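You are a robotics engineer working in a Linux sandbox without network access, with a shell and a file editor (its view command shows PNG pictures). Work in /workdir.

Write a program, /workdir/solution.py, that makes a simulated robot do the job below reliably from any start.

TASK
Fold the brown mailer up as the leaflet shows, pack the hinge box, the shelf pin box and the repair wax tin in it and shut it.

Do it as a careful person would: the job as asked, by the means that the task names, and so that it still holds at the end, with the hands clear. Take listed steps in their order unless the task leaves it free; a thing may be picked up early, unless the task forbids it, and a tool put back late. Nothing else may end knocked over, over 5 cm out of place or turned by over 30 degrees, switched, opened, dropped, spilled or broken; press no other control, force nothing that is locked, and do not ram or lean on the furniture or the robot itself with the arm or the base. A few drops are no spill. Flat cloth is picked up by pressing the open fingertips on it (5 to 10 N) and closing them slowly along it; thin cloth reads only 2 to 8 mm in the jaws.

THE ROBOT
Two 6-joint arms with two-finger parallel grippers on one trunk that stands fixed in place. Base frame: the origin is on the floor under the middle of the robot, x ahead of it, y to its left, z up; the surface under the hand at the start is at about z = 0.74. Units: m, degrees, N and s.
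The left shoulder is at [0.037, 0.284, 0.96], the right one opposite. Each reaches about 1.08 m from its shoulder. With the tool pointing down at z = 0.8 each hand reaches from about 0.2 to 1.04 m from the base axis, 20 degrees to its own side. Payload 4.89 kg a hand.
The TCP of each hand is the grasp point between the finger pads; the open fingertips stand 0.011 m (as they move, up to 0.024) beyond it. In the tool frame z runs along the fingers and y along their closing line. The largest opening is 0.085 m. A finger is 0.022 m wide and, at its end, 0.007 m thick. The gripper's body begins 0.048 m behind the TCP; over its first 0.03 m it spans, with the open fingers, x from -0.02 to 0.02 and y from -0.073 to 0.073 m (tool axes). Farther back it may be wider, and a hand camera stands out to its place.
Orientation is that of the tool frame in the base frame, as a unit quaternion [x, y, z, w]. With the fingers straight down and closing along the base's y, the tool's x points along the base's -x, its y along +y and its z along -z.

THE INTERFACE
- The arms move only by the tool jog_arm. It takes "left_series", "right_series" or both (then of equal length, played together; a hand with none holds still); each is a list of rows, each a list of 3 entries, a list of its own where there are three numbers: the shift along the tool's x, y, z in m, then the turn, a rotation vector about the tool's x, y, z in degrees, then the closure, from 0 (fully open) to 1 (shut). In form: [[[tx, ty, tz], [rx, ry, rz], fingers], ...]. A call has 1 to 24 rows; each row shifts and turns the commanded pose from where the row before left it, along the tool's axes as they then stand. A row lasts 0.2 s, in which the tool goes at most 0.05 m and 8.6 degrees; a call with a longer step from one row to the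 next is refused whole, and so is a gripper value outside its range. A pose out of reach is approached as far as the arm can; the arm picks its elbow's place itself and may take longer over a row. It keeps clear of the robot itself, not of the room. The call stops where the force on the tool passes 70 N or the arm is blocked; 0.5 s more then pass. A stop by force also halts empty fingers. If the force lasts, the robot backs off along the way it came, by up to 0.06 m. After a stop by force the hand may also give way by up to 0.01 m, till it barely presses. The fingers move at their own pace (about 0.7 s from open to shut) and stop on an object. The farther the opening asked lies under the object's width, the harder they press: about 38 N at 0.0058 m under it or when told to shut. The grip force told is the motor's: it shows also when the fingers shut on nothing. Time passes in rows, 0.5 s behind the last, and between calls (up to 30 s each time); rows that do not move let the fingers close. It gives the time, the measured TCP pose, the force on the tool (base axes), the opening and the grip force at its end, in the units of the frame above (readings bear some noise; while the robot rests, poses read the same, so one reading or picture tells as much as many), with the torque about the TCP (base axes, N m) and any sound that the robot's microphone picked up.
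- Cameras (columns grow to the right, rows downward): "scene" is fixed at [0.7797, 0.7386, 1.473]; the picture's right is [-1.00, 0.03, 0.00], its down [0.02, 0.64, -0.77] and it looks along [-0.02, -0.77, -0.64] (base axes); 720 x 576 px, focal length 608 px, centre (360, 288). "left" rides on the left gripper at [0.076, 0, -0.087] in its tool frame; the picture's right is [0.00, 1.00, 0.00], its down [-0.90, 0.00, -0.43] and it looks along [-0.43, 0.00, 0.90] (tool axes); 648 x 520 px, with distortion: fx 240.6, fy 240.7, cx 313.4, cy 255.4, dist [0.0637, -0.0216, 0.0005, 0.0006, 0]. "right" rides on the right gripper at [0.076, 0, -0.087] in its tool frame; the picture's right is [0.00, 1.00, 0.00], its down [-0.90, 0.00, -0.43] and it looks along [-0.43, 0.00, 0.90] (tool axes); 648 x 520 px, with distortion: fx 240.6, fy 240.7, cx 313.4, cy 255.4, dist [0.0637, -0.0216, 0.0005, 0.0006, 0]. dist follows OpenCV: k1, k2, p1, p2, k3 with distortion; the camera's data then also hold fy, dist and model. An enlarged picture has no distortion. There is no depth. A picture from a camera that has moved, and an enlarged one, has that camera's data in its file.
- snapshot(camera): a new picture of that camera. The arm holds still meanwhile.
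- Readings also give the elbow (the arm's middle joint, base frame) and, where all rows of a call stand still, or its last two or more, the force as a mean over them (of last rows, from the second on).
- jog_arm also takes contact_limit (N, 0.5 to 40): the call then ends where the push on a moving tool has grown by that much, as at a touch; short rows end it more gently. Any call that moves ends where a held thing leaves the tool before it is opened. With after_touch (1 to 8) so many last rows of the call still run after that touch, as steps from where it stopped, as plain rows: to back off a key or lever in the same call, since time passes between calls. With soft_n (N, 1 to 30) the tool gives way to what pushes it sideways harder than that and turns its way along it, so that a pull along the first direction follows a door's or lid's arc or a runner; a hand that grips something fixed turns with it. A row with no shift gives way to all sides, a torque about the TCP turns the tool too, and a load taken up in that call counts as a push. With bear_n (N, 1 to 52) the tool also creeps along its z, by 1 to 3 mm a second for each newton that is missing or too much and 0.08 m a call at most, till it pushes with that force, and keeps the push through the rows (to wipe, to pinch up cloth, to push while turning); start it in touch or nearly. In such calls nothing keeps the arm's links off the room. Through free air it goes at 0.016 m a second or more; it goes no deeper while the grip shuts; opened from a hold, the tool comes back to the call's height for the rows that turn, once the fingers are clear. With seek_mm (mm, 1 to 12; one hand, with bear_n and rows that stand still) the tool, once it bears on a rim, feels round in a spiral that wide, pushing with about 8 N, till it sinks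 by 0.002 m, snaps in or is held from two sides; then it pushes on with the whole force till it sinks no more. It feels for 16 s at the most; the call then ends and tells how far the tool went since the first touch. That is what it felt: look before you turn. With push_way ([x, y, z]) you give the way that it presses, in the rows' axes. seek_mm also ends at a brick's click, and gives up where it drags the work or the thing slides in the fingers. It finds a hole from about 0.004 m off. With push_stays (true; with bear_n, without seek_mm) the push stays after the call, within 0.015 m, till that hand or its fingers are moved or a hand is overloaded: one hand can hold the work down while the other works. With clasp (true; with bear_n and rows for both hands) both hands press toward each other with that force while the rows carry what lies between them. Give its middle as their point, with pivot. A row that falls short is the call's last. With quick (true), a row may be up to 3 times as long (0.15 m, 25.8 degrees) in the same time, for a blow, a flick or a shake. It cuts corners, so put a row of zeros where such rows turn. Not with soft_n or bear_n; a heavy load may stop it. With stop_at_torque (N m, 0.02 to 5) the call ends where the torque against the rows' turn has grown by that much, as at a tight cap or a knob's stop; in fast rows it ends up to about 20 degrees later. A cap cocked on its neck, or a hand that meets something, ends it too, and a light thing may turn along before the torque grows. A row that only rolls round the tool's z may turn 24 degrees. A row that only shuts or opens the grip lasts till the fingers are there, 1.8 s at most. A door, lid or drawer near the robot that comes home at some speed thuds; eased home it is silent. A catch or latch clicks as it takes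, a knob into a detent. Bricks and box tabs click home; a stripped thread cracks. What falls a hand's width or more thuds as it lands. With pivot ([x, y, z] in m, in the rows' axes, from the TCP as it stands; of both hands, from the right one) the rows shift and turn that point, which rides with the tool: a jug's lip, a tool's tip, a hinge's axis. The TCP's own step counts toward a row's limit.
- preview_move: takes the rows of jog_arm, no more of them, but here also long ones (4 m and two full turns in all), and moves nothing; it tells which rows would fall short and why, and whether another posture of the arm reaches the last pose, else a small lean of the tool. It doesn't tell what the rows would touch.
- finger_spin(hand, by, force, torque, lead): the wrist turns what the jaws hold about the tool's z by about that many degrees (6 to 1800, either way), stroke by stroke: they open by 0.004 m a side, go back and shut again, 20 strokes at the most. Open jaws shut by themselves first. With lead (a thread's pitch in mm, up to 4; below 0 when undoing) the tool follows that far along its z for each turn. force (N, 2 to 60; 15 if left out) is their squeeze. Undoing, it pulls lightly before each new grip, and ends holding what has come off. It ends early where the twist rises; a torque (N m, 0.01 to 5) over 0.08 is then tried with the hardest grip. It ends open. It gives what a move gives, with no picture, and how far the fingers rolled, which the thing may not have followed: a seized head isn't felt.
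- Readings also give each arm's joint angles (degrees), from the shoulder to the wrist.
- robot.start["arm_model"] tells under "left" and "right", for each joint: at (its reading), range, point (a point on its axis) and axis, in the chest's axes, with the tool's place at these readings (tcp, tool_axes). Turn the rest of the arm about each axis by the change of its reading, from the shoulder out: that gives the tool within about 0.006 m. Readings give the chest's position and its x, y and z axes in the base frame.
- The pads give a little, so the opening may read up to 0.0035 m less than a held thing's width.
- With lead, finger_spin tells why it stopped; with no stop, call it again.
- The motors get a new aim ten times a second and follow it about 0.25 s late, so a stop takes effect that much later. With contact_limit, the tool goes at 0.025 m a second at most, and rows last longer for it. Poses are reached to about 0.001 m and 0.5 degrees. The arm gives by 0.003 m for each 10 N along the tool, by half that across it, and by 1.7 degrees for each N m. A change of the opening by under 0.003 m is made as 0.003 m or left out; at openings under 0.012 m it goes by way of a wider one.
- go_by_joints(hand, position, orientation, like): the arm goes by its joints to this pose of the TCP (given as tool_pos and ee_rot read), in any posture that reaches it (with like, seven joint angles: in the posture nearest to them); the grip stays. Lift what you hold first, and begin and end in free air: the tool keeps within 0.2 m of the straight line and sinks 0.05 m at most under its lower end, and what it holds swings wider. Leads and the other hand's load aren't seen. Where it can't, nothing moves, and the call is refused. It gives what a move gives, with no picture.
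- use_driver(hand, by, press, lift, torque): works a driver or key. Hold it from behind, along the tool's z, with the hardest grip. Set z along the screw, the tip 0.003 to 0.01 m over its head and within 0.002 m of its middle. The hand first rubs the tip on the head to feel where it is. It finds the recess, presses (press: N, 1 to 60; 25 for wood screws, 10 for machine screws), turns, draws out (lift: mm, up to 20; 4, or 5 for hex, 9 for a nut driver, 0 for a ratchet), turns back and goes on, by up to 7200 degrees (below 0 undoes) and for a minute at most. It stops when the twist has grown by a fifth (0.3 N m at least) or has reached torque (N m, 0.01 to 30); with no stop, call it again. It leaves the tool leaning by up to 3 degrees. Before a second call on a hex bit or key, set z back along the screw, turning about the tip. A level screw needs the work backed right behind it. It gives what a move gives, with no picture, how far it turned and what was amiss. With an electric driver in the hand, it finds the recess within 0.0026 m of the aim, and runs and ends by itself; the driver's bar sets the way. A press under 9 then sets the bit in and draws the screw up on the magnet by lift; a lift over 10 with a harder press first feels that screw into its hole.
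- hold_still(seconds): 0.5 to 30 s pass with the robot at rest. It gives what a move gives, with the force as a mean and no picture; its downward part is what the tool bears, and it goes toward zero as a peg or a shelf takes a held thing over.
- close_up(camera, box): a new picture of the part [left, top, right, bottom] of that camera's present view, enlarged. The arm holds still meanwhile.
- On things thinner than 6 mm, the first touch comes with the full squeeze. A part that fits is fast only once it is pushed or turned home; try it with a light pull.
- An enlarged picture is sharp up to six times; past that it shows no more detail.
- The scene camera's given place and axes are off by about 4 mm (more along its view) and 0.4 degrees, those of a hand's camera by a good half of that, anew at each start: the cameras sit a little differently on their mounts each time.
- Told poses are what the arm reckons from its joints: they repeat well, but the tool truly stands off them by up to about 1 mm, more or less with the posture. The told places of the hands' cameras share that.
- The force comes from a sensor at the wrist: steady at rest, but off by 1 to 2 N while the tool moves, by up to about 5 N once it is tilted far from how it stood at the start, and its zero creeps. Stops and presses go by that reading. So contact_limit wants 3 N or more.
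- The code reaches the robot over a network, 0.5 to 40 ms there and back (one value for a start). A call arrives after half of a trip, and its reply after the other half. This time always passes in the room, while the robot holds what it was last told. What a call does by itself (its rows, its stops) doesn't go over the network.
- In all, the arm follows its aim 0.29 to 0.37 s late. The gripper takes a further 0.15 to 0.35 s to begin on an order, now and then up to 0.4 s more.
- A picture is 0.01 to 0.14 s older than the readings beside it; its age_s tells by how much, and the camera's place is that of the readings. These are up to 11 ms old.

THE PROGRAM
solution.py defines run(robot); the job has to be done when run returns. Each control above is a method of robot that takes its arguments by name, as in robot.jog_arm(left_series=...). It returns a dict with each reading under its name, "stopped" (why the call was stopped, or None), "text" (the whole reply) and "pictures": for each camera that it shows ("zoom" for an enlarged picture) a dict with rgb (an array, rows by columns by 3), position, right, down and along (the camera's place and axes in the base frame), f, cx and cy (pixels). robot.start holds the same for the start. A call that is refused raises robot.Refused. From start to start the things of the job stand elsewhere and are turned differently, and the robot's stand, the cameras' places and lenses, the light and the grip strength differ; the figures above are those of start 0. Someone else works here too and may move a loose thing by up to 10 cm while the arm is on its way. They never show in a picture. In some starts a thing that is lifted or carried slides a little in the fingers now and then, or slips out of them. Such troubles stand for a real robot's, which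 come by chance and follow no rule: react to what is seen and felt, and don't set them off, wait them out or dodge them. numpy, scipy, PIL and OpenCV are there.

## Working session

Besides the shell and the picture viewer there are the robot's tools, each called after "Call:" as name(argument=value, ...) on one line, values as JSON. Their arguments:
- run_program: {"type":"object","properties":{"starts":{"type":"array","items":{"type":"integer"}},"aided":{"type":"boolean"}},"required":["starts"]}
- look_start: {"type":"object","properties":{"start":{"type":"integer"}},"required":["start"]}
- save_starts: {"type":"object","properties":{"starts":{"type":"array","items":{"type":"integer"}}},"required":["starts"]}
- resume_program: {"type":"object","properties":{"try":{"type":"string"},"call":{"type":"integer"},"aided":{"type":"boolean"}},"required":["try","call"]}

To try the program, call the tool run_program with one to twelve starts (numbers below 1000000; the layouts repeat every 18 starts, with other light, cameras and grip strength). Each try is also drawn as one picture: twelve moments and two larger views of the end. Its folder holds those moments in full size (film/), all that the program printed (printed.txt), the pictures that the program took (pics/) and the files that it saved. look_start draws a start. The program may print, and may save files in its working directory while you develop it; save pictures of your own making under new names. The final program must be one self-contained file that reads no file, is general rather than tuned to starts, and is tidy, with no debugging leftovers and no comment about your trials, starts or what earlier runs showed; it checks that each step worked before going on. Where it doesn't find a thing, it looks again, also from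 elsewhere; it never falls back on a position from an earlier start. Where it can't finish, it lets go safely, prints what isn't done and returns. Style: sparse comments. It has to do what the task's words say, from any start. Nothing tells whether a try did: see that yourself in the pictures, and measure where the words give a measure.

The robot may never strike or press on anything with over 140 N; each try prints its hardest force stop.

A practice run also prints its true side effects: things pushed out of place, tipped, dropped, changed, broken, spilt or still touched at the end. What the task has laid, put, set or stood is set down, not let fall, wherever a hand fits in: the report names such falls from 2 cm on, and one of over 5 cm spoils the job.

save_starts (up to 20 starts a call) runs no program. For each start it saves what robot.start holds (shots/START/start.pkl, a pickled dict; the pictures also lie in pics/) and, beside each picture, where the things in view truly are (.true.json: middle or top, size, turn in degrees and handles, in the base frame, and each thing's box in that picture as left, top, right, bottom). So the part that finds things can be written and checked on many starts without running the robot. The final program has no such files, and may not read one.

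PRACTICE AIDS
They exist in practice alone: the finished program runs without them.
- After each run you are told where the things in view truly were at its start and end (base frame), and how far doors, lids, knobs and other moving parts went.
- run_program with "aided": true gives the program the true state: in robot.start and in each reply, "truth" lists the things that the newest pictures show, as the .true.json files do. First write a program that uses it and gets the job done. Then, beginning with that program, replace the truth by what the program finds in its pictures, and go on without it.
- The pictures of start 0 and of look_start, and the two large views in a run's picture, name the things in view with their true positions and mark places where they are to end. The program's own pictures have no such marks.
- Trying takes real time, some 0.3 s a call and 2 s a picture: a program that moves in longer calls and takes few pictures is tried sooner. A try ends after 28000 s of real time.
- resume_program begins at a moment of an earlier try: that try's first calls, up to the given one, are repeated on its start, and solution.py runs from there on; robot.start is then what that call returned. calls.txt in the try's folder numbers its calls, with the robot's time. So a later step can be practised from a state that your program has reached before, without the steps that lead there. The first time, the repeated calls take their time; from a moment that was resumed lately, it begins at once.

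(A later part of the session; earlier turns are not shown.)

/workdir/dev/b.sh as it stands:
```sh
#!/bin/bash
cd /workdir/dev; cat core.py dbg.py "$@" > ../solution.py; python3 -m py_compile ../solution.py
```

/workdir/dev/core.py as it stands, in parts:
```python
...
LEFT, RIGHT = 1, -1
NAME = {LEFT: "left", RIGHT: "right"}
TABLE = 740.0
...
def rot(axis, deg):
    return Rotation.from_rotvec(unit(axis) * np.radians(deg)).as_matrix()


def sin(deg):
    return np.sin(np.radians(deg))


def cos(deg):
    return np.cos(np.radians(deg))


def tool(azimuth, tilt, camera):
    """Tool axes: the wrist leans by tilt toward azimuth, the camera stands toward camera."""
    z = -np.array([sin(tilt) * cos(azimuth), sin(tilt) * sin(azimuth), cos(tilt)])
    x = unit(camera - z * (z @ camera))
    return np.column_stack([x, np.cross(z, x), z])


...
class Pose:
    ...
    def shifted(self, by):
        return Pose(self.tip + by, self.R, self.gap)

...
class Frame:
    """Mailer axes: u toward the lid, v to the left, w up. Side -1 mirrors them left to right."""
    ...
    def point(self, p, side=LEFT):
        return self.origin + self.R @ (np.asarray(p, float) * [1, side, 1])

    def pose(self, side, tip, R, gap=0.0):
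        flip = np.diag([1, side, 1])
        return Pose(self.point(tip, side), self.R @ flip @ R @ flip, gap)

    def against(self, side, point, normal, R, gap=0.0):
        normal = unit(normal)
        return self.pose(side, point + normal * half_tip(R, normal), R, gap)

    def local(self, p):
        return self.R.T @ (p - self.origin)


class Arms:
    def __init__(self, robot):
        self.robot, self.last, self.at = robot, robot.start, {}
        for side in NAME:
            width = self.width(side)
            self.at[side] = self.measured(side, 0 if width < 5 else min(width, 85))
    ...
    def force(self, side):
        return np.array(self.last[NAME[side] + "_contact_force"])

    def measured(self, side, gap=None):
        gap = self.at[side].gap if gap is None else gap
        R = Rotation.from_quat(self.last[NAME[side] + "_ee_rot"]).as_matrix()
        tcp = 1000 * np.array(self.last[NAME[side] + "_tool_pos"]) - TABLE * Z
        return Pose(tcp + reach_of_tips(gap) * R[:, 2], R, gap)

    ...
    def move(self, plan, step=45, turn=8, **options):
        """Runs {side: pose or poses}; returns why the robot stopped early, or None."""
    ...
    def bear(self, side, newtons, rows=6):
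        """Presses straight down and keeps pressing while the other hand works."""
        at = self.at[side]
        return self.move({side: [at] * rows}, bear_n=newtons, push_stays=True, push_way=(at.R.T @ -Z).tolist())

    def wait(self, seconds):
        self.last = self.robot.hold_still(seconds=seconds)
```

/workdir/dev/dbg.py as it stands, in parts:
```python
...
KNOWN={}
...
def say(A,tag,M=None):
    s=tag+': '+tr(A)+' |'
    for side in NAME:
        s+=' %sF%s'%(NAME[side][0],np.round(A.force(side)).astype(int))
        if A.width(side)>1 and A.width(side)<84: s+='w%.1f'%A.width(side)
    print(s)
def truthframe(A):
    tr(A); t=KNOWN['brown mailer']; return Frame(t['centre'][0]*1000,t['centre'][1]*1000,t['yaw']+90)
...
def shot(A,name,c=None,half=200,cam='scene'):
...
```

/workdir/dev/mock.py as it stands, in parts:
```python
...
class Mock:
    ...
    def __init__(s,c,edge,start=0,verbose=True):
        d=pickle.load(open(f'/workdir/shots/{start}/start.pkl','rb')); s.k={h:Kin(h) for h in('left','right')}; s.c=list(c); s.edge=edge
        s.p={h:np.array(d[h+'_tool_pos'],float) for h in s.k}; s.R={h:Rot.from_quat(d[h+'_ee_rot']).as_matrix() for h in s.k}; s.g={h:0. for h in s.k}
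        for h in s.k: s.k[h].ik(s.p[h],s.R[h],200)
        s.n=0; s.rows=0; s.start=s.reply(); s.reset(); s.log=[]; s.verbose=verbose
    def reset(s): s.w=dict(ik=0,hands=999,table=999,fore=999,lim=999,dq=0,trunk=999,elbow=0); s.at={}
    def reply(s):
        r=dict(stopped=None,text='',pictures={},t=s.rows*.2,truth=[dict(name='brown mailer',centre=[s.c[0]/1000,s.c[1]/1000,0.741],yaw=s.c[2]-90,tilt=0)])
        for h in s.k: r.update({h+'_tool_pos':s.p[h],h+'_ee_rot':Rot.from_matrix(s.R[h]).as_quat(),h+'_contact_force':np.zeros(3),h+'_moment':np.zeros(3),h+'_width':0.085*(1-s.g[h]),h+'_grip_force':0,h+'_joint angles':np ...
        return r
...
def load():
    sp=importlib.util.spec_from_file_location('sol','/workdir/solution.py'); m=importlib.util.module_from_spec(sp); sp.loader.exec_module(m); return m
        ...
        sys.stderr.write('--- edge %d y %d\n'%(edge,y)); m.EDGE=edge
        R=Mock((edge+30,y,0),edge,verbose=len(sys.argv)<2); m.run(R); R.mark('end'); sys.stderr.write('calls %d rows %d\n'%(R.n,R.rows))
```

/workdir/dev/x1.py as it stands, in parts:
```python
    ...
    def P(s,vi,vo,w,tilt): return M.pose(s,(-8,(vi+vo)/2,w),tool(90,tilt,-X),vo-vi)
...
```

```bash
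cd /workdir/dev; python3 - <<'EOF'
s=open('core.py').read()
s=s.replace('''    def local(self, p):
        return self.R.T @ (p - self.origin)
''','''    def local(self, p):
        return self.R.T @ (p - self.origin)

    def hinged(self, u, w, angle):
        """These axes, swung toward the front about a crease along v."""
        swing, pivot, new = rot(Y, -angle), np.array([u, 0, w]), Frame(0, 0, self.yaw)
        new.origin, new.R = self.point(pivot - swing @ pivot), self.R @ swing
        return new
''')
open('core.py','w').write(s)
s=open('dbg.py').read()
s+='''
def go(A,plan,**k):
    for _ in range(4):
        r=A.move(plan,**k)
        if not r or 'left the tool' not in r: return r
        plan={s:(w[-1] if isinstance(w,list) else w) for s,w in plan.items()}
'''
open('dbg.py','w').write(s)
s=open('mock.py').read()
s=s.replace("tilt=0)])","tilt=0)]+s.items)").replace("s.n=0; s.rows=0;","import json; j=json.load(open(f'/workdir/shots/{start}/pics/000_scene.true.json')); j=j if isinstance(j,list) else j['things']; s.items=[x for x in j if x['name'] in('hinge box','shelf pin box','repair wax tin')]; s.n=0; s.rows=0;")
s=s.replace("R=Mock((edge+30,y,0),edge,verbose=len(sys.argv)<2)","R=Mock((max(edge+75,690) if getattr(m,'LATE',0) else edge+30,y,0),edge,0 if y<50 else 15,verbose=len(sys.argv)<2)")
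open('mock.py','w').write(s)
EOF
cat > f3.py <<'EOF'
EDGE=583; LATE=1
def park(A,M,sides=NAME):
    A.move({s:M.pose(s,(-40,230,150),tool(90,30,-X),A.at[s].gap) for s in sides})
def carry_in(A):
    M=truthframe(A); G=Frame(max(EDGE+75,690),M.origin[1],0); R=tool(90,0,-X)
    go(A,{s:[M.pose(s,(-8,89.5,15),R),G.pose(s,(-8,89.5,15),R),G.pose(s,(-8,89.5,12),R)] for s in NAME},step=15)
    A.move({s:[G.pose(s,(-8,89.5,13),R,30)]*3+[G.pose(s,(-8,89.5,110),R,30)] for s in NAME}); park(A,G); say(A,'carried')
def items(A):
    o=''
    M=truthframe(A)
    for n in ('hinge box','shelf pin box','repair wax tin'):
        if n in KNOWN: t=KNOWN[n]; o+=' %s %s y%.0f t%.0f'%(n[:3],M.local(np.array(t['centre'])*1000-TABLE*Z).round(0),t['yaw']-M.yaw,t['tilt'])
    print(o)
def pack(A,M,side,name,width,turn,enter,place):
    t=KNOWN[name]; yaw=(t['yaw']+turn+90)%180-90 if turn is not None else 0
    I=Frame(t['centre'][0]*1000,t['centre'][1]*1000,yaw)
    tilt=np.clip(place[0]*0.5+3,0,17); R=tool(180,tilt,-X); low=3+11*sin(tilt); wide=min(85,width+26); off=5*sin(tilt)
    A.move({side:[I.pose(LEFT,(off,0,120),R,wide),I.pose(LEFT,(off,0,30),R,wide)]})
    A.move({side:I.pose(LEFT,(off,0,low),R,wide)},step=8); f0=A.force(side)
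    grip=width-3
    A.move({side:[I.pose(LEFT,(off,0,low),R,width+6)]+[I.pose(LEFT,(off,0,low),R,grip)]*3}); say(A,'grip %.0f'%A.last[NAME[side]+'_grip_force'])
    at=lambda p,w,gap=grip:M.pose(LEFT,(p[0]+off,p[1],w),R,gap)
    A.move({side:[I.pose(LEFT,(off,0,40),R,grip),I.pose(LEFT,(off,0,120),R,grip)]}); print('weight',A.force(side)-f0)
    A.move({side:[M.pose(side,(-30,150,125),tool(180,tilt,-X),grip),at((-15,enter[1]),120),at(enter,80),at(enter,35)]})
    A.move({side:[at(enter,low+7),at(place,low+6)]},step=6); say(A,'in')
    go(A,{side:at(place,low+2.5)},step=2); say(A,'down')
    A.move({side:[at(place,low+3,width+5)]*3+[at(enter,45,width+5)]},step=12); say(A,'let go')
def shove(A,M):
    R=tool(180,6,-X); P=lambda v,w:M.pose(LEFT,(7,v,w),R)
    A.move({RIGHT:[P(-15,45)]*2+[P(20,45),P(20,10)]},step=20)
    A.move({RIGHT:P(-20,10)},step=6); say(A,'shoved')
    A.move({RIGHT:[P(-14,12),P(-10,45)]},step=20)
def out(A,M,side):
    A.move({side:[M.pose(side,(-15,10,125),tool(180,8,-X),A.at[side].gap),M.pose(side,(-40,230,150),tool(90,30,-X),A.at[side].gap)]})
def packing(A):
    M=truthframe(A); pack(A,M,RIGHT,'hinge box',42,0,(5,-15),(7,-15)); shove(A,M); out(A,M,RIGHT); items(A); shot(A,'p1',M.point((0,0,60)),160)
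    M=truthframe(A); pack(A,M,LEFT,'repair wax tin',49,None,(15,14),(26,14)); out(A,M,LEFT); items(A); shot(A,'p2',M.point((0,0,60)),160)
    M=truthframe(A); pack(A,M,RIGHT,'shelf pin box',60,90,(-26,14),(-19,14)); out(A,M,RIGHT); items(A); shot(A,'p3',M.point((0,0,60)),160)
LEAN=-6
def lid(M,a): return M.hinged(54,68.5,a)
def tuck(M,a,t): return lid(M,a).hinged(54,173.5,t)
def hold_lid(A,M,H):
    L=lid(M,LEAN); R=tool(90,12,Y)
    A.move({H:[M.pose(H,(0,170,270),tool(90,25,-X+Y),50),L.pose(H,(54,22,262),R,50),L.pose(H,(54,5,185),R,40)]})
    A.move({H:[L.pose(H,(54,0,160),R,30)]+[L.pose(H,(54,0,160),R,0)]*3},step=15); say(A,'lid held')
def drop_lid(A,M,H):
    L=lid(M,LEAN); R=tool(90,12,Y)
    A.move({H:[L.pose(H,(54,0,160),R,30)]*3+[L.pose(H,(54,22,262),R,40),M.pose(H,(0,200,270),tool(90,30,-X),0)]})
def wing(A,M,W):
    L=lid(M,LEAN)
    def at(a,r=38):
        along=np.array([-sin(a),cos(a),0]); normal=np.array([cos(a),sin(a),0])
        return L.against(W,np.array([54,82,118])+r*along+1.5*normal,normal,tool(90+np.interp(a,[40,140],[0,15]),55,-X))
    R=tool(90,55,-X)
    A.move({W:[M.pose(W,(30,220,150),R),L.pose(W,(85,185,135),R),L.pose(W,(85,120,118),R)]})
    A.move({W:[at(a) for a in range(0,91,10)]}); say(A,'90')
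    A.move({W:[at(a) for a in range(100,166,5)]}); shot(A,'w%d'%(W+1),M.point((0,0,120)),180)
    A.wait(3)
    A.move({W:[at(a) for a in range(150,69,-20)]+[M.pose(W,(-10,190,150),R)]}); say(A,'wing')
def hold_rim(A,M,H):
    R=tool(90,18,Y)
    A.move({H:[M.pose(H,(-10,170,140),tool(90,25,-X+Y)),M.pose(H,(-10,99,95),R),M.pose(H,(-10,97,80),R)]},step=30); A.bear(H,20); say(A,'rim')
def fold_tuck(A,M,T):
    R=tool(90,12,Y); P=lambda a,t,gap=0,w=192:tuck(M,a,t).pose(T,(54,7,w),R,gap)
    A.move({T:[P(LEAN,0,20,160)]*3+[P(LEAN,0,20),P(LEAN,0),P(LEAN,0),P(LEAN,0)]}); say(A,'tuck held')
    go(A,{T:[P(-10,t) for t in range(5,116,5)]}); shot(A,'t1',M.point((0,0,120)),200)
    go(A,{T:[P(-10+75*k,115-70*k) for k in np.linspace(0,0.5,8)]}); shot(A,'t2',M.point((0,0,120)),200)
    go(A,{T:[P(-10+75*k,115-70*k) for k in np.linspace(0.5,1,8)]}); shot(A,'t3',M.point((0,0,120)),200)
    go(A,{T:[P(65-25*k,45+13*k) for k in np.linspace(0,1,5)]})
    A.move({T:[P(40,58,30)]*3+[P(38,58,30,250)]}); shot(A,'t4',M.point((0,0,120)),200)
def vee(M,T,a,t,r=35,more=0,back=0):
    return tuck(M,a,t/2).pose(T,(54-r*sin(t/2)+1.5*cos(t/2)+back,0,173.5),tool(0,90,Y),min(85,2*(r*cos(t/2)+1.5*sin(t/2))+more))
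def shut(A,M,T):
    H=-T
    A.move({T:[M.pose(T,(-110,10,200),tool(180,60,Y),60),M.pose(T,(-40,0,215),tool(180,5,Y),70),vee(M,T,42,58,back=25,more=10)]})
    A.move({T:[vee(M,T,45,58),vee(M,T,50,62)]},step=8); say(A,'vee')
    go(A,{T:[vee(M,T,50-4*k,62+53*k) for k in np.linspace(0,1,10)]}); shot(A,'v1',M.point((0,0,100)),180)
    go(A,{T:[vee(M,T,a,115) for a in range(48,66,2)]}); shot(A,'v2',M.point((0,0,100)),180)
    R=tool(90,40,-X); P=lambda a,up=0:lid(M,a).against(H,np.array([55.5+up,50,68.5+78]),X,rot(Y,a)@R)
    A.move({H:A.measured(H).shifted(25*Z)}); A.move({H:[M.pose(H,(-15,125,140),R),P(64,14),P(65)]},step=20); say(A,'second')
    A.move({T:[vee(M,T,64,115,more=16)]*3+[vee(M,T,64,115,more=16,back=60),M.pose(T,(-60,200,170),tool(90,30,-X))]}); say(A,'left')
    go(A,{H:[P(a) for a in range(67,88,2)]}); shot(A,'v3',M.point((0,0,60)),160)
    for a in (89,91,93,95):
        go(A,{H:[P(a)]*2}); say(A,str(a))
    A.move({H:[P(80),P(60,30),M.pose(H,(-40,230,150),tool(90,30,-X))]},step=15); A.wait(3); shot(A,'v4',M.point((0,0,60)),160); items(A)
def run(robot):
    A=Arms(robot); say(A,'start')
    if type(robot).__name__=='Mock': park(A,truthframe(A)); shot(A,'0')
    else:
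        KNOWN.update({'hinge box':dict(centre=[.736,-.416,.749],yaw=-179,tilt=0),'shelf pin box':dict(centre=[.815,-.347,.748],yaw=-83,tilt=0),'repair wax tin':dict(centre=[.722,.277,.748],yaw=0,tilt=0)})
        for s in NAME: A.at[s]=A.measured(s,0)
        carry_in(A)
    packing(A); M=truthframe(A)
    hold_lid(A,M,RIGHT); wing(A,truthframe(A),LEFT); drop_lid(A,M,RIGHT); shot(A,'x1',M.point((0,0,120)),180); M=truthframe(A)
    hold_lid(A,M,LEFT); wing(A,truthframe(A),RIGHT); M=truthframe(A); hold_rim(A,M,RIGHT); shot(A,'x2',M.point((0,0,120)),180)
    fold_tuck(A,M,LEFT); shut(A,truthframe(A),LEFT)
EOF
./b.sh f3.py; python3 mock.py 2>&1 | grep -v '^weight\|^ hin'| cut -c1-200; python3 mock.py all 2>&1 | grep -v '^weight\|^ hin'| cut -c1-200
```

```text
--- edge 583 y -69
    0           ik 0(1r) hands 375(1gg) table 153(1r) fore 131(1r) lim 60(1rj2) dq 6(1l) trunk 478(1r) elbow 104(1r)
    p1          ik 0(4r) hands 116(10gg) table 40(3r) fore 116(5r) lim 60(13rj2) dq 8(13r) trunk 440(9r) elbow 104(13r)
    p2          ik 0(22l) hands 168(22gg) table 38(16l) fore 115(18l) lim 59(16lj2) dq 9(22l) trunk 410(15l) elbow 105(16l)
    p3          ik 0(28r) hands 122(27gg) table 41(24r) fore 114(23r) lim 60(31rj2) dq 8(31r) trunk 447(28r) elbow 104(31r)
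    w2          ik 0(36l) hands 52(36gg) table 113(34l) fore 128(33r) lim 50(32rj2) dq 9(34l) trunk 443(36l) elbow 102(32l)
    x1          ik 0(39r) hands 67(38gg) table 123(38l) fore 128(39r) lim 50(39rj2) dq 8(38l) trunk 444(38l) elbow 101(38l)
    w0          ik 0(40l) hands 53(44gg) table 113(42r) fore 126(41l) lim 35(40lj2) dq 12(40l) trunk 444(44r) elbow 103(44r)
    x2          ik 0(46r) hands 68(46gg) table 112(47r) fore 126(46l) lim 42(46lj2) dq 8(46r) trunk 445(46r) elbow 103(46r)
BAD t1          ik 0(49l) hands 73(50gg) table -38(50lw1) fore 70(50l) lim 20(50lj3) dq 9(50l) trunk 312(50l) elbow 97(49r)
BAD t2          ik 0(51l) hands 85(51gg) table -39(51lw1) fore 51(51l) lim 10(51lj3) dq 1(51l) trunk 251(51l) elbow 97(51r)
    t3          ik 0(52l) hands 90(52gg) table 10(52lw1) fore 32(52l) lim 2(52lj3) dq 1(52l) trunk 209(52l) elbow 97(52r)
    t4          ik 0(54l) hands 90(53gg) table 36(53l) fore 36(53l) lim 5(53lj3) dq 4(53l) trunk 174(54l) elbow 97(53r)
    v1          ik 0(55l) hands 28(56gg) table 112(55r) fore 32(55l) lim 34(55lj2) dq 16(55l) trunk 161(55l) elbow 108(55l)
    v2          ik 0(58l) hands 29(58gg) table 103(58l) fore 70(58l) lim 63(58lj4) dq 3(58l) trunk 344(58l) elbow 97(58r)
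    v3          ik 0(62r) hands 30(61gg) table 97(62r) fore 69(61l) lim 61(61lj2) dq 7(60r) trunk 344(61l) elbow 103(61l)
    v4          ik 0(63r) hands 246(67gg) table 86(66r) fore 155(67r) lim 61(67rj2) dq 2(67r) trunk 440(66r) elbow 103(67r)
    end         ik 0() hands 999() table 999() fore 999() lim 999() dq 0() trunk 999() elbow 0()
calls 68 rows 503
--- edge 575 y -40
BAD t1          ik 0(49l) hands 73(50gg) table -39(50lfore) fore 71(50l) lim 17(50lj3) dq 9(50l) trunk 312(50l) elbow 97(50l)
BAD t2          ik 0(51l) hands 85(51gg) table -39(51lw1) fore 51(51l) lim 7(51lj3) dq 1(51l) trunk 251(51l) elbow 96(51r)
BAD t3          ik 6(52l) hands 90(52gg) table 7(52lw1) fore 31(52l) lim 0(52lj3) dq 1(52l) trunk 210(52l) elbow 96(52r)
BAD t4          ik 6(53l) hands 90(53gg) table 34(53l) fore 36(53l) lim 2(53lj3) dq 4(53l) trunk 174(54l) elbow 100(54l)
calls 68 rows 504
--- edge 635 y -40
BAD t1          ik 0(50l) hands 73(50gg) table -11(50lw1) fore 76(50l) lim 19(50lj3) dq 9(50l) trunk 332(50l) elbow 94(50l)
BAD t2          ik 0(51l) hands 85(51gg) table -3(51lw1) fore 57(51l) lim 10(51lj3) dq 1(51l) trunk 271(51l) elbow 92(51r)
BAD t3          ik 0(52l) hands 90(52gg) table 45(52l) fore 38(52l) lim 1(52lj3) dq 1(52l) trunk 229(52l) elbow 92(52r)
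calls 68 rows 504
--- edge 635 y 1
BAD t1          ik 0(49l) hands 73(50gg) table -3(50lw1) fore 78(50l) lim 16(50lj3) dq 9(50l) trunk 332(50l) elbow 98(50l)
BAD t2          ik 0(51l) hands 85(51gg) table 5(51lw1) fore 58(51l) lim 6(51lj3) dq 1(51l) trunk 271(51l) elbow 89(51r)
BAD t3          ik 21(52l) hands 90(52gg) table 45(52l) fore 38(52l) lim 0(52lj3) dq 1(52l) trunk 232(52l) elbow 89(52r)
BAD t4          ik 21(53l) hands 90(53gg) table 53(53l) fore 43(53l) lim 0(53lj3) dq 4(53l) trunk 193(54l) elbow 104(54l)
calls 68 rows 507
--- edge 575 y 130
BAD w2          ik 0(36l) hands 52(36gg) table 113(34l) fore 125(33r) lim 1(32rj2) dq 28(32r) trunk 413(32r) elbow 103(36l)
BAD x1          ik 16(39r) hands 67(38gg) table 123(38l) fore 116(39r) lim 0(39rj2) dq 19(39r) trunk 408(39r) elbow 103(38l)
BAD t1          ik 0(49l) hands 73(50gg) table -14(50lw1) fore 85(50l) lim 4(50lj3) dq 9(50l) trunk 311(50l) elbow 114(50l)
BAD t2          ik 54(51l) hands 85(51gg) table -6(51lw1) fore 63(51l) lim 0(51lj3) dq 2(51l) trunk 262(51l) elbow 104(51l)
BAD t3          ik 136(52l) hands 90(52gg) table 1(52lw3) fore 45(52l) lim 0(52lj3) dq 2(52l) trunk 227(52l) elbow 106(52l)
BAD t4          ik 136(53l) hands 90(53gg) table 17(53lw3) fore 49(53l) lim 0(53lj3) dq 4(54l) trunk 185(54l) elbow 121(54l)
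calls 68 rows 508
--- edge 635 y 130
BAD w2          ik 86(32r) hands 52(36gg) table 113(34l) fore 39(32r) lim 0(32rj2) dq 24(32r) trunk 376(32r) elbow 100(36l)
BAD x1          ik 264(39r) hands 67(38gg) table 123(38l) fore 110(39r) lim 0(39rj2) dq 17(39r) trunk 405(39r) elbow 99(38l)
BAD t2          ik 35(51l) hands 85(51gg) table 35(51lw1) fore 68(51l) lim 0(51lj3) dq 2(51l) trunk 279(51l) elbow 101(51l)
BAD t3          ik 113(52l) hands 90(52gg) table 43(52lw3) fore 50(52l) lim 0(52lj3) dq 1(52l) trunk 246(52l) elbow 103(52l)
BAD t4          ik 113(53l) hands 90(53gg) table 53(53l) fore 55(53l) lim 0(53lj3) dq 4(54l) trunk 201(54l) elbow 119(54l)
calls 68 rows 507
```

```bash
cd /workdir/dev; python3 - <<'EOF'
s=open('f3.py').read()
a=s.index('def hold_lid'); b=s.index('def hold_rim')
s=s[:a]+'''def fold_tuck(A,M,H):
    W=-H; L=lid(M,LEAN); R=tool(90,50,Z)
    def at(t,clear=0): 
        T=tuck(M,LEAN,t); Rw=tool(np.interp(t,[0,90],[65,100]),50,-X); n=M.R.T@T.R@X
        return M.against(W,M.local(T.point((55.5+clear,0,173.5+46)))+[0,15,0],n,Rw)
    A.move({H:[M.pose(H,(40,210,220),tool(90,45,Z-X),40),L.pose(H,(54,160,218),R,40),L.pose(H,(54,70,143),R,36)],W:[M.pose(W,(40,210,240),tool(90,45,-X)),M.pose(W,(110,120,250),tool(70,50,-X)),at(0,25)]})
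    A.move({H:[L.pose(H,(54,58,133),R,30)]+[L.pose(H,(54,58,133),R,0)]*3},step=15); say(A,'lid held')
    go(A,{W:[at(t) for t in range(0,126,5)]}); shot(A,'t1',M.point((0,0,120)),200)
    A.move({W:[at(t) for t in range(110,49,-20)]+[at(50,30),M.pose(W,(10,190,240),tool(90,45,Z-X),30)]}); say(A,'tuck')
    A.move({H:[L.pose(H,(54,58,133),R,30)]*3})
def wings(A,M):
    L=lid(M,LEAN)
    def pinch(s,a,gap=0,back=0):
        R=tool(90+a,55,Z); return L.pose(s,np.array([54-30*sin(a),82+30*cos(a),122])-back*R[:,2],R,gap)
    A.move({s:[pinch(s,0,30,60)] for s in NAME}); A.move({s:[pinch(s,0,30)]+[pinch(s,0)]*3 for s in NAME},step=25); say(A,'wings held')
    go(A,{s:[pinch(s,a) for a in range(5,91,5)] for s in NAME}); shot(A,'w1',M.point((0,0,120)),200)
    go(A,{s:[pinch(s,a) for a in range(80,39,-10)] for s in NAME})
    A.move({s:[pinch(s,42,24)]*3+[pinch(s,42,24,50)] for s in NAME},step=25); say(A,'released')
    R=tool(90,55,Z)
    def fork(s,a,r=38):
        front=54-r*sin(a)+1.5*cos(a); return L.pose(s,((front+57)/2,82+r*cos(a)+1.5*sin(a)+6.3,120),R,57-front)
    A.move({s:[L.pose(s,(20,170,160),tool(105,55,Z),24),fork(s,25)] for s in NAME})
    go(A,{s:[fork(s,a) for a in range(35,96,5)] for s in NAME}); shot(A,'w2',M.point((0,0,120)),200)
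    go(A,{s:[fork(s,a) for a in range(100,163,4)] for s in NAME}); shot(A,'w3',M.point((0,0,120)),200)
    A.wait(3)
    A.move({s:[fork(s,a) for a in range(150,69,-10)]+[L.pose(s,(35,160,160),R,40),M.pose(s,(-10,220,190),tool(90,35,Z-X),30)] for s in NAME}); shot(A,'w4',M.point((0,0,120)),200)
'''+s[b:]
a=s.index('def fold_tuck(A,M,T)'); b=s.index('def vee')
s=s[:a]+s[b:]
s=s.replace('''    A.move({T:[M.pose(T,(-110,10,200),tool(180,60,Y),60),M.pose(T,(-40,0,215),tool(180,5,Y),70),vee(M,T,42,58,back=25,more=10)]})
    A.move({T:[vee(M,T,45,58),vee(M,T,50,62)]},step=8); say(A,'vee')
    go(A,{T:[vee(M,T,50-4*k,62+53*k) for k in np.linspace(0,1,10)]})''','''    R=tool(0,18,Y)
    def push(a,clear=0,up=0): return M.pose(T,M.local(lid(M,a).point((55.5+clear,0,153.5+up)))-42.5*np.array([cos(18),0,-sin(18)]),R,85)
    A.move({T:[M.pose(T,(10,120,250),tool(90,15,Y),85),push(LEAN,12,75)]}); A.move({T:push(LEAN,12)},step=20)
    go(A,{T:[push(a) for a in range(-6,46,4)]}); shot(A,'v0',M.point((0,0,100)),180)
    A.move({T:[vee(M,T,46,66)]},step=4); say(A,'vee')
    go(A,{T:[vee(M,T,46,66+49*k) for k in np.linspace(0,1,10)]})''')
a=s.index('    packing(A); M=truthframe(A)')
s=s[:a]+'''    packing(A); fold_tuck(A,truthframe(A),RIGHT); wings(A,truthframe(A))
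    hold_rim(A,truthframe(A),RIGHT); shut(A,truthframe(A),LEFT)
'''
open('f3.py','w').write(s)
EOF
./b.sh f3.py; python3 mock.py 2>&1 | grep -v '^weight\|^ hin'| cut -c1-200; python3 mock.py all 2>&1 | grep -v '^weight\|^ hin'| cut -c1-200
```

```text
--- edge 583 y -69
    0           ik 0(1r) hands 375(1gg) table 153(1r) fore 131(1r) lim 60(1rj2) dq 6(1l) trunk 478(1r) elbow 104(1r)
    p1          ik 0(4r) hands 116(10gg) table 40(3r) fore 116(5r) lim 60(13rj2) dq 8(13r) trunk 440(9r) elbow 104(13r)
    p2          ik 0(22l) hands 168(22gg) table 38(16l) fore 115(18l) lim 59(16lj2) dq 9(22l) trunk 410(15l) elbow 105(16l)
    p3          ik 0(28r) hands 122(27gg) table 41(24r) fore 114(23r) lim 60(31rj2) dq 8(31r) trunk 447(28r) elbow 104(31r)
    t1          ik 0(32l) hands 72(35gg) table 142(33r) fore 166(33r) lim 27(32lj2) dq 11(34l) trunk 449(32l) elbow 96(32l)
BAD w1          ik 131(40l) hands 42(40gg) table 129(39l) fore 89(40l) lim 0(40lj5) dq 16(36l) trunk 319(40r) elbow 118(40r)
BAD w2          ik 106(41l) hands 75(41gg) table 127(44l) fore 98(41l) lim 0(41lj5) dq 15(43r) trunk 322(41r) elbow 118(42r)
    w3          ik 0(45r) hands 94(45gg) table 127(45l) fore 167(45l) lim 65(45lj1) dq 0(45l) trunk 481(45l) elbow 88(45r)
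    w4          ik 0(47l) hands 107(47gg) table 127(47l) fore 167(47l) lim 66(47lj1) dq 8(47l) trunk 481(47l) elbow 96(47r)
BAD v0          ik 879(50l) hands 32(52gg) table -42(50lfore) fore 119(50l) lim 0(50lj1) dq 144(50l) trunk 257(50l) elbow 98(48r)
BAD v1          ik 938(54l) hands 29(54gg) table -42(53lfore) fore 141(53r) lim 0(53lj1) dq 155(54l) trunk 145(54l) elbow 156(54l)
BAD v2          ik 744(55l) hands 29(55gg) table 103(55l) fore 141(55r) lim 0(55lj3) dq 2(55l) trunk 111(55l) elbow 147(55l)
BAD v3          ik 781(58l) hands 30(58gg) table 97(59r) fore 141(57r) lim 0(56lj3) dq 7(57r) trunk 110(58l) elbow 164(58l)
BAD v4          ik 0(60r) hands 246(64gg) table 86(63r) fore 155(64r) lim 0(60lj2) dq 2(64r) trunk 181(60l) elbow 164(60l)
    end         ik 0() hands 999() table 999() fore 999() lim 999() dq 0() trunk 999() elbow 0()
calls 65 rows 497
--- edge 575 y -40
BAD w1          ik 121(40l) hands 42(40gg) table 129(39l) fore 91(40l) lim 0(40lj5) dq 16(36l) trunk 320(40r) elbow 116(40r)
BAD w2          ik 97(41l) hands 75(41gg) table 127(44l) fore 100(41l) lim 0(41lj5) dq 15(43r) trunk 323(41r) elbow 117(42r)
BAD v0          ik 873(51l) hands 32(52gg) table -42(51lfore) fore 106(50l) lim 0(50lj2) dq 81(51l) trunk 263(52l) elbow 98(48r)
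BAD v1          ik 935(54l) hands 29(54gg) table -42(53lfore) fore 140(53r) lim 0(53lj1) dq 157(54l) trunk 148(54l) elbow 158(54l)
BAD v2          ik 738(55l) hands 29(55gg) table 103(55l) fore 140(55r) lim 0(55lj3) dq 2(55l) trunk 113(55l) elbow 149(55l)
BAD v3          ik 787(58l) hands 30(58gg) table 97(59r) fore 140(56r) lim 0(56lj3) dq 7(57r) trunk 113(58l) elbow 164(58l)
BAD v4          ik 0(60r) hands 246(64gg) table 86(63r) fore 157(64r) lim 0(60lj2) dq 2(64r) trunk 185(60l) elbow 164(60l)
calls 65 rows 498
--- edge 635 y -40
BAD w1          ik 118(40l) hands 42(40gg) table 129(39l) fore 92(40l) lim 0(40lj5) dq 16(36l) trunk 338(40r) elbow 112(40r)
BAD w2          ik 94(41l) hands 75(41gg) table 127(44l) fore 100(41l) lim 0(41lj5) dq 15(43r) trunk 340(41r) elbow 114(42r)
BAD v0          ik 878(50l) hands 32(52gg) table -42(50lfore) fore 119(50l) lim 0(50lj1) dq 143(50l) trunk 263(50l) elbow 94(48r)
BAD v1          ik 937(54l) hands 29(54gg) table -42(53lfore) fore 140(53r) lim 0(53lj1) dq 155(54l) trunk 148(54l) elbow 156(54l)
BAD v2          ik 741(55l) hands 29(55gg) table 103(55l) fore 140(55r) lim 0(55lj3) dq 2(55l) trunk 120(55l) elbow 147(55l)
BAD v3          ik 793(58l) hands 30(58gg) table 97(59r) fore 140(56r) lim 0(56lj3) dq 7(57r) trunk 120(58l) elbow 164(58l)
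BAD v4          ik 0(60r) hands 246(64gg) table 86(63r) fore 157(64r) lim 0(60lj2) dq 2(64r) trunk 183(60l) elbow 164(60l)
calls 65 rows 498
--- edge 635 y 1
BAD w1          ik 104(40r) hands 42(40gg) table 129(39l) fore 94(40r) lim 0(40lj5) dq 16(36l) trunk 339(40l) elbow 110(40l)
BAD w2          ik 81(41r) hands 75(41gg) table 127(44l) fore 102(41r) lim 0(41lj5) dq 14(43l) trunk 342(41l) elbow 112(42l)
BAD v0          ik 117(50l) hands 32(52gg) table 112(48r) fore 4(50l) lim 0(50lj2) dq 40(50l) trunk 378(50l) elbow 93(48l)
calls 65 rows 501
--- edge 575 y 130
BAD w1          ik 150(40r) hands 42(40gg) table 129(39l) fore 85(40r) lim 0(40rj5) dq 16(36l) trunk 318(40l) elbow 121(40l)
BAD w2          ik 125(41r) hands 75(41gg) table 127(44l) fore 96(41r) lim 0(41lj5) dq 15(43l) trunk 321(41l) elbow 121(41l)
calls 65 rows 502
--- edge 635 y 130
BAD w1          ik 146(40r) hands 42(40gg) table 129(39l) fore 85(40r) lim 0(40rj5) dq 16(36l) trunk 336(40l) elbow 118(40l)
BAD w2          ik 122(41r) hands 75(41gg) table 127(44l) fore 96(41r) lim 0(41lj5) dq 15(43l) trunk 338(41l) elbow 118(41l)
calls 65 rows 501
```

```bash
cd /workdir; ls; ls dev; cat dev/core.py
```

```text
__pycache__
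dev
pics
runs
shots
solution.py
start0
b.sh
core.py
dbg.py
f1.py
f2.py
f3.py
kin.py
lib.py
mock.py
mont.py
old
rect.py
t1.py
top.py
x1.py
x2.py
import numpy as np
from scipy.spatial.transform import Rotation

LEFT, RIGHT = 1, -1
NAME = {LEFT: "left", RIGHT: "right"}
TABLE = 740.0
X, Y, Z = np.eye(3)


class Trouble(Exception):
    pass


def unit(v):
    v = np.asarray(v, float)
    return v / np.linalg.norm(v)


def rot(axis, deg):
    return Rotation.from_rotvec(unit(axis) * np.radians(deg)).as_matrix()


def sin(deg):
    return np.sin(np.radians(deg))


def cos(deg):
    return np.cos(np.radians(deg))


def tool(azimuth, tilt, camera):
    """Tool axes: the wrist leans by tilt toward azimuth, the camera stands toward camera."""
    z = -np.array([sin(tilt) * cos(azimuth), sin(tilt) * sin(azimuth), cos(tilt)])
    x = unit(camera - z * (z @ camera))
    return np.column_stack([x, np.cross(z, x), z])


def reach_of_tips(gap):
    """How far the fingertips stand beyond the TCP at this opening."""
    return 11 + (np.sqrt(57.15 ** 2 - (gap / 2 - 4.9) ** 2) - 43.0) * 13 / 13.9


def half_tip(R, normal):
    return 11 * abs(normal @ R[:, 0]) + 6.5 * abs(normal @ R[:, 1])


class Pose:
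    """Middle of the fingertips (mm, z from the table), tool axes and opening (mm)."""

    def __init__(self, tip, R, gap=0.0):
        self.tip, self.R, self.gap = np.asarray(tip, float), R, float(gap)

    @property
    def tcp(self):
        return self.tip - reach_of_tips(self.gap) * self.R[:, 2]

    def shifted(self, by):
        return Pose(self.tip + by, self.R, self.gap)

    def opened(self, gap):
        return Pose(self.tcp + reach_of_tips(gap) * self.R[:, 2], self.R, gap)

    def turn_to(self, other):
        return Rotation.from_matrix(self.R.T @ other.R).as_rotvec()

    def toward(self, other, part):
        R = self.R @ Rotation.from_rotvec(self.turn_to(other) * part).as_matrix()
        return Pose(self.tip + (other.tip - self.tip) * part, R, self.gap + (other.gap - self.gap) * part)


class Frame:
    """Mailer axes: u toward the lid, v to the left, w up. Side -1 mirrors them left to right."""

    def __init__(self, x, y, yaw):
        self.origin, self.yaw, self.R = np.array([x, y, 0.0]), yaw, rot(Z, yaw)

    def point(self, p, side=LEFT):
        return self.origin + self.R @ (np.asarray(p, float) * [1, side, 1])

    def pose(self, side, tip, R, gap=0.0):
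        flip = np.diag([1, side, 1])
        return Pose(self.point(tip, side), self.R @ flip @ R @ flip, gap)

    def against(self, side, point, normal, R, gap=0.0):
        normal = unit(normal)
        return self.pose(side, point + normal * half_tip(R, normal), R, gap)

    def local(self, p):
        return self.R.T @ (p - self.origin)

    def hinged(self, u, w, angle):
        """These axes, swung toward the front about a crease along v."""
        swing, pivot, new = rot(Y, -angle), np.array([u, 0, w]), Frame(0, 0, self.yaw)
        new.origin, new.R = self.point(pivot - swing @ pivot), self.R @ swing
        return new


class Arms:
    def __init__(self, robot):
        self.robot, self.last, self.at = robot, robot.start, {}
        for side in NAME:
            width = self.width(side)
            self.at[side] = self.measured(side, 0 if width < 5 else min(width, 85))

    def width(self, side):
        return 1000 * self.last[NAME[side] + "_width"]

    def force(self, side):
        return np.array(self.last[NAME[side] + "_contact_force"])

    def measured(self, side, gap=None):
        gap = self.at[side].gap if gap is None else gap
        R = Rotation.from_quat(self.last[NAME[side] + "_ee_rot"]).as_matrix()
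        tcp = 1000 * np.array(self.last[NAME[side] + "_tool_pos"]) - TABLE * Z
        return Pose(tcp + reach_of_tips(gap) * R[:, 2], R, gap)

    def path(self, plan, step, turn):
        now = {side: self.at[side] for side in plan}
        path = []
        for i in range(max(map(len, plan.values()))):
            goal = {side: way[min(i, len(way) - 1)] for side, way in plan.items()}
            n = 1
            for side in plan:
                a, b = now[side], goal[side]
                angle = np.linalg.norm(a.turn_to(b))
                n = max(n, np.linalg.norm(b.tip - a.tip) / step, np.degrees(angle) / turn,
                        (np.linalg.norm(b.tip - a.tip) + 24 * angle + abs(b.gap - a.gap) / 3) / 49)
            n = int(np.ceil(n - 1e-6))
            path += [{side: now[side].toward(goal[side], (k + 1) / n) for side in plan} for k in range(n)]
            now = goal
        return path

    def move(self, plan, step=45, turn=8, **options):
        """Runs {side: pose or poses}; returns why the robot stopped early, or None."""
        plan = {side: way if isinstance(way, list) else [way] for side, way in plan.items()}
        path = self.path(plan, step, turn)
        for first in range(0, len(path), 24):
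            series = {}
            for side in plan:
                rows = series[NAME[side] + "_series"] = []
                for knot in path[first:first + 24]:
                    a, b = self.at[side], knot[side]
                    rows.append([(a.R.T @ (b.tcp - a.tcp) / 1000).tolist(), np.degrees(a.turn_to(b)).tolist(),
                                 float(np.clip(1 - b.gap / 85, 0, 1))])
                    self.at[side] = b
            self.last = self.robot.jog_arm(**series, **options)
            stopped = self.last["stopped"]
            for side in plan:
                now, force = self.measured(side), self.force(side)
                off = np.linalg.norm(now.tip - self.at[side].tip)
                if stopped:
                    self.at[side] = now
                elif "bear_n" in options:
                    self.at[side] = now.shifted(-force[2] / 2.2 * Z)
                elif np.linalg.norm(force) < 3.5 and off > 2:
                    print("   ! resync", NAME[side], np.round(now.tip - self.at[side].tip, 1))
                    self.at[side] = now
            if stopped:
                print("   !", stopped)
                return stopped

    def bear(self, side, newtons, rows=6):
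        """Presses straight down and keeps pressing while the other hand works."""
        at = self.at[side]
        return self.move({side: [at] * rows}, bear_n=newtons, push_stays=True, push_way=(at.R.T @ -Z).tolist())

    def wait(self, seconds):
        self.last = self.robot.hold_still(seconds=seconds)
```

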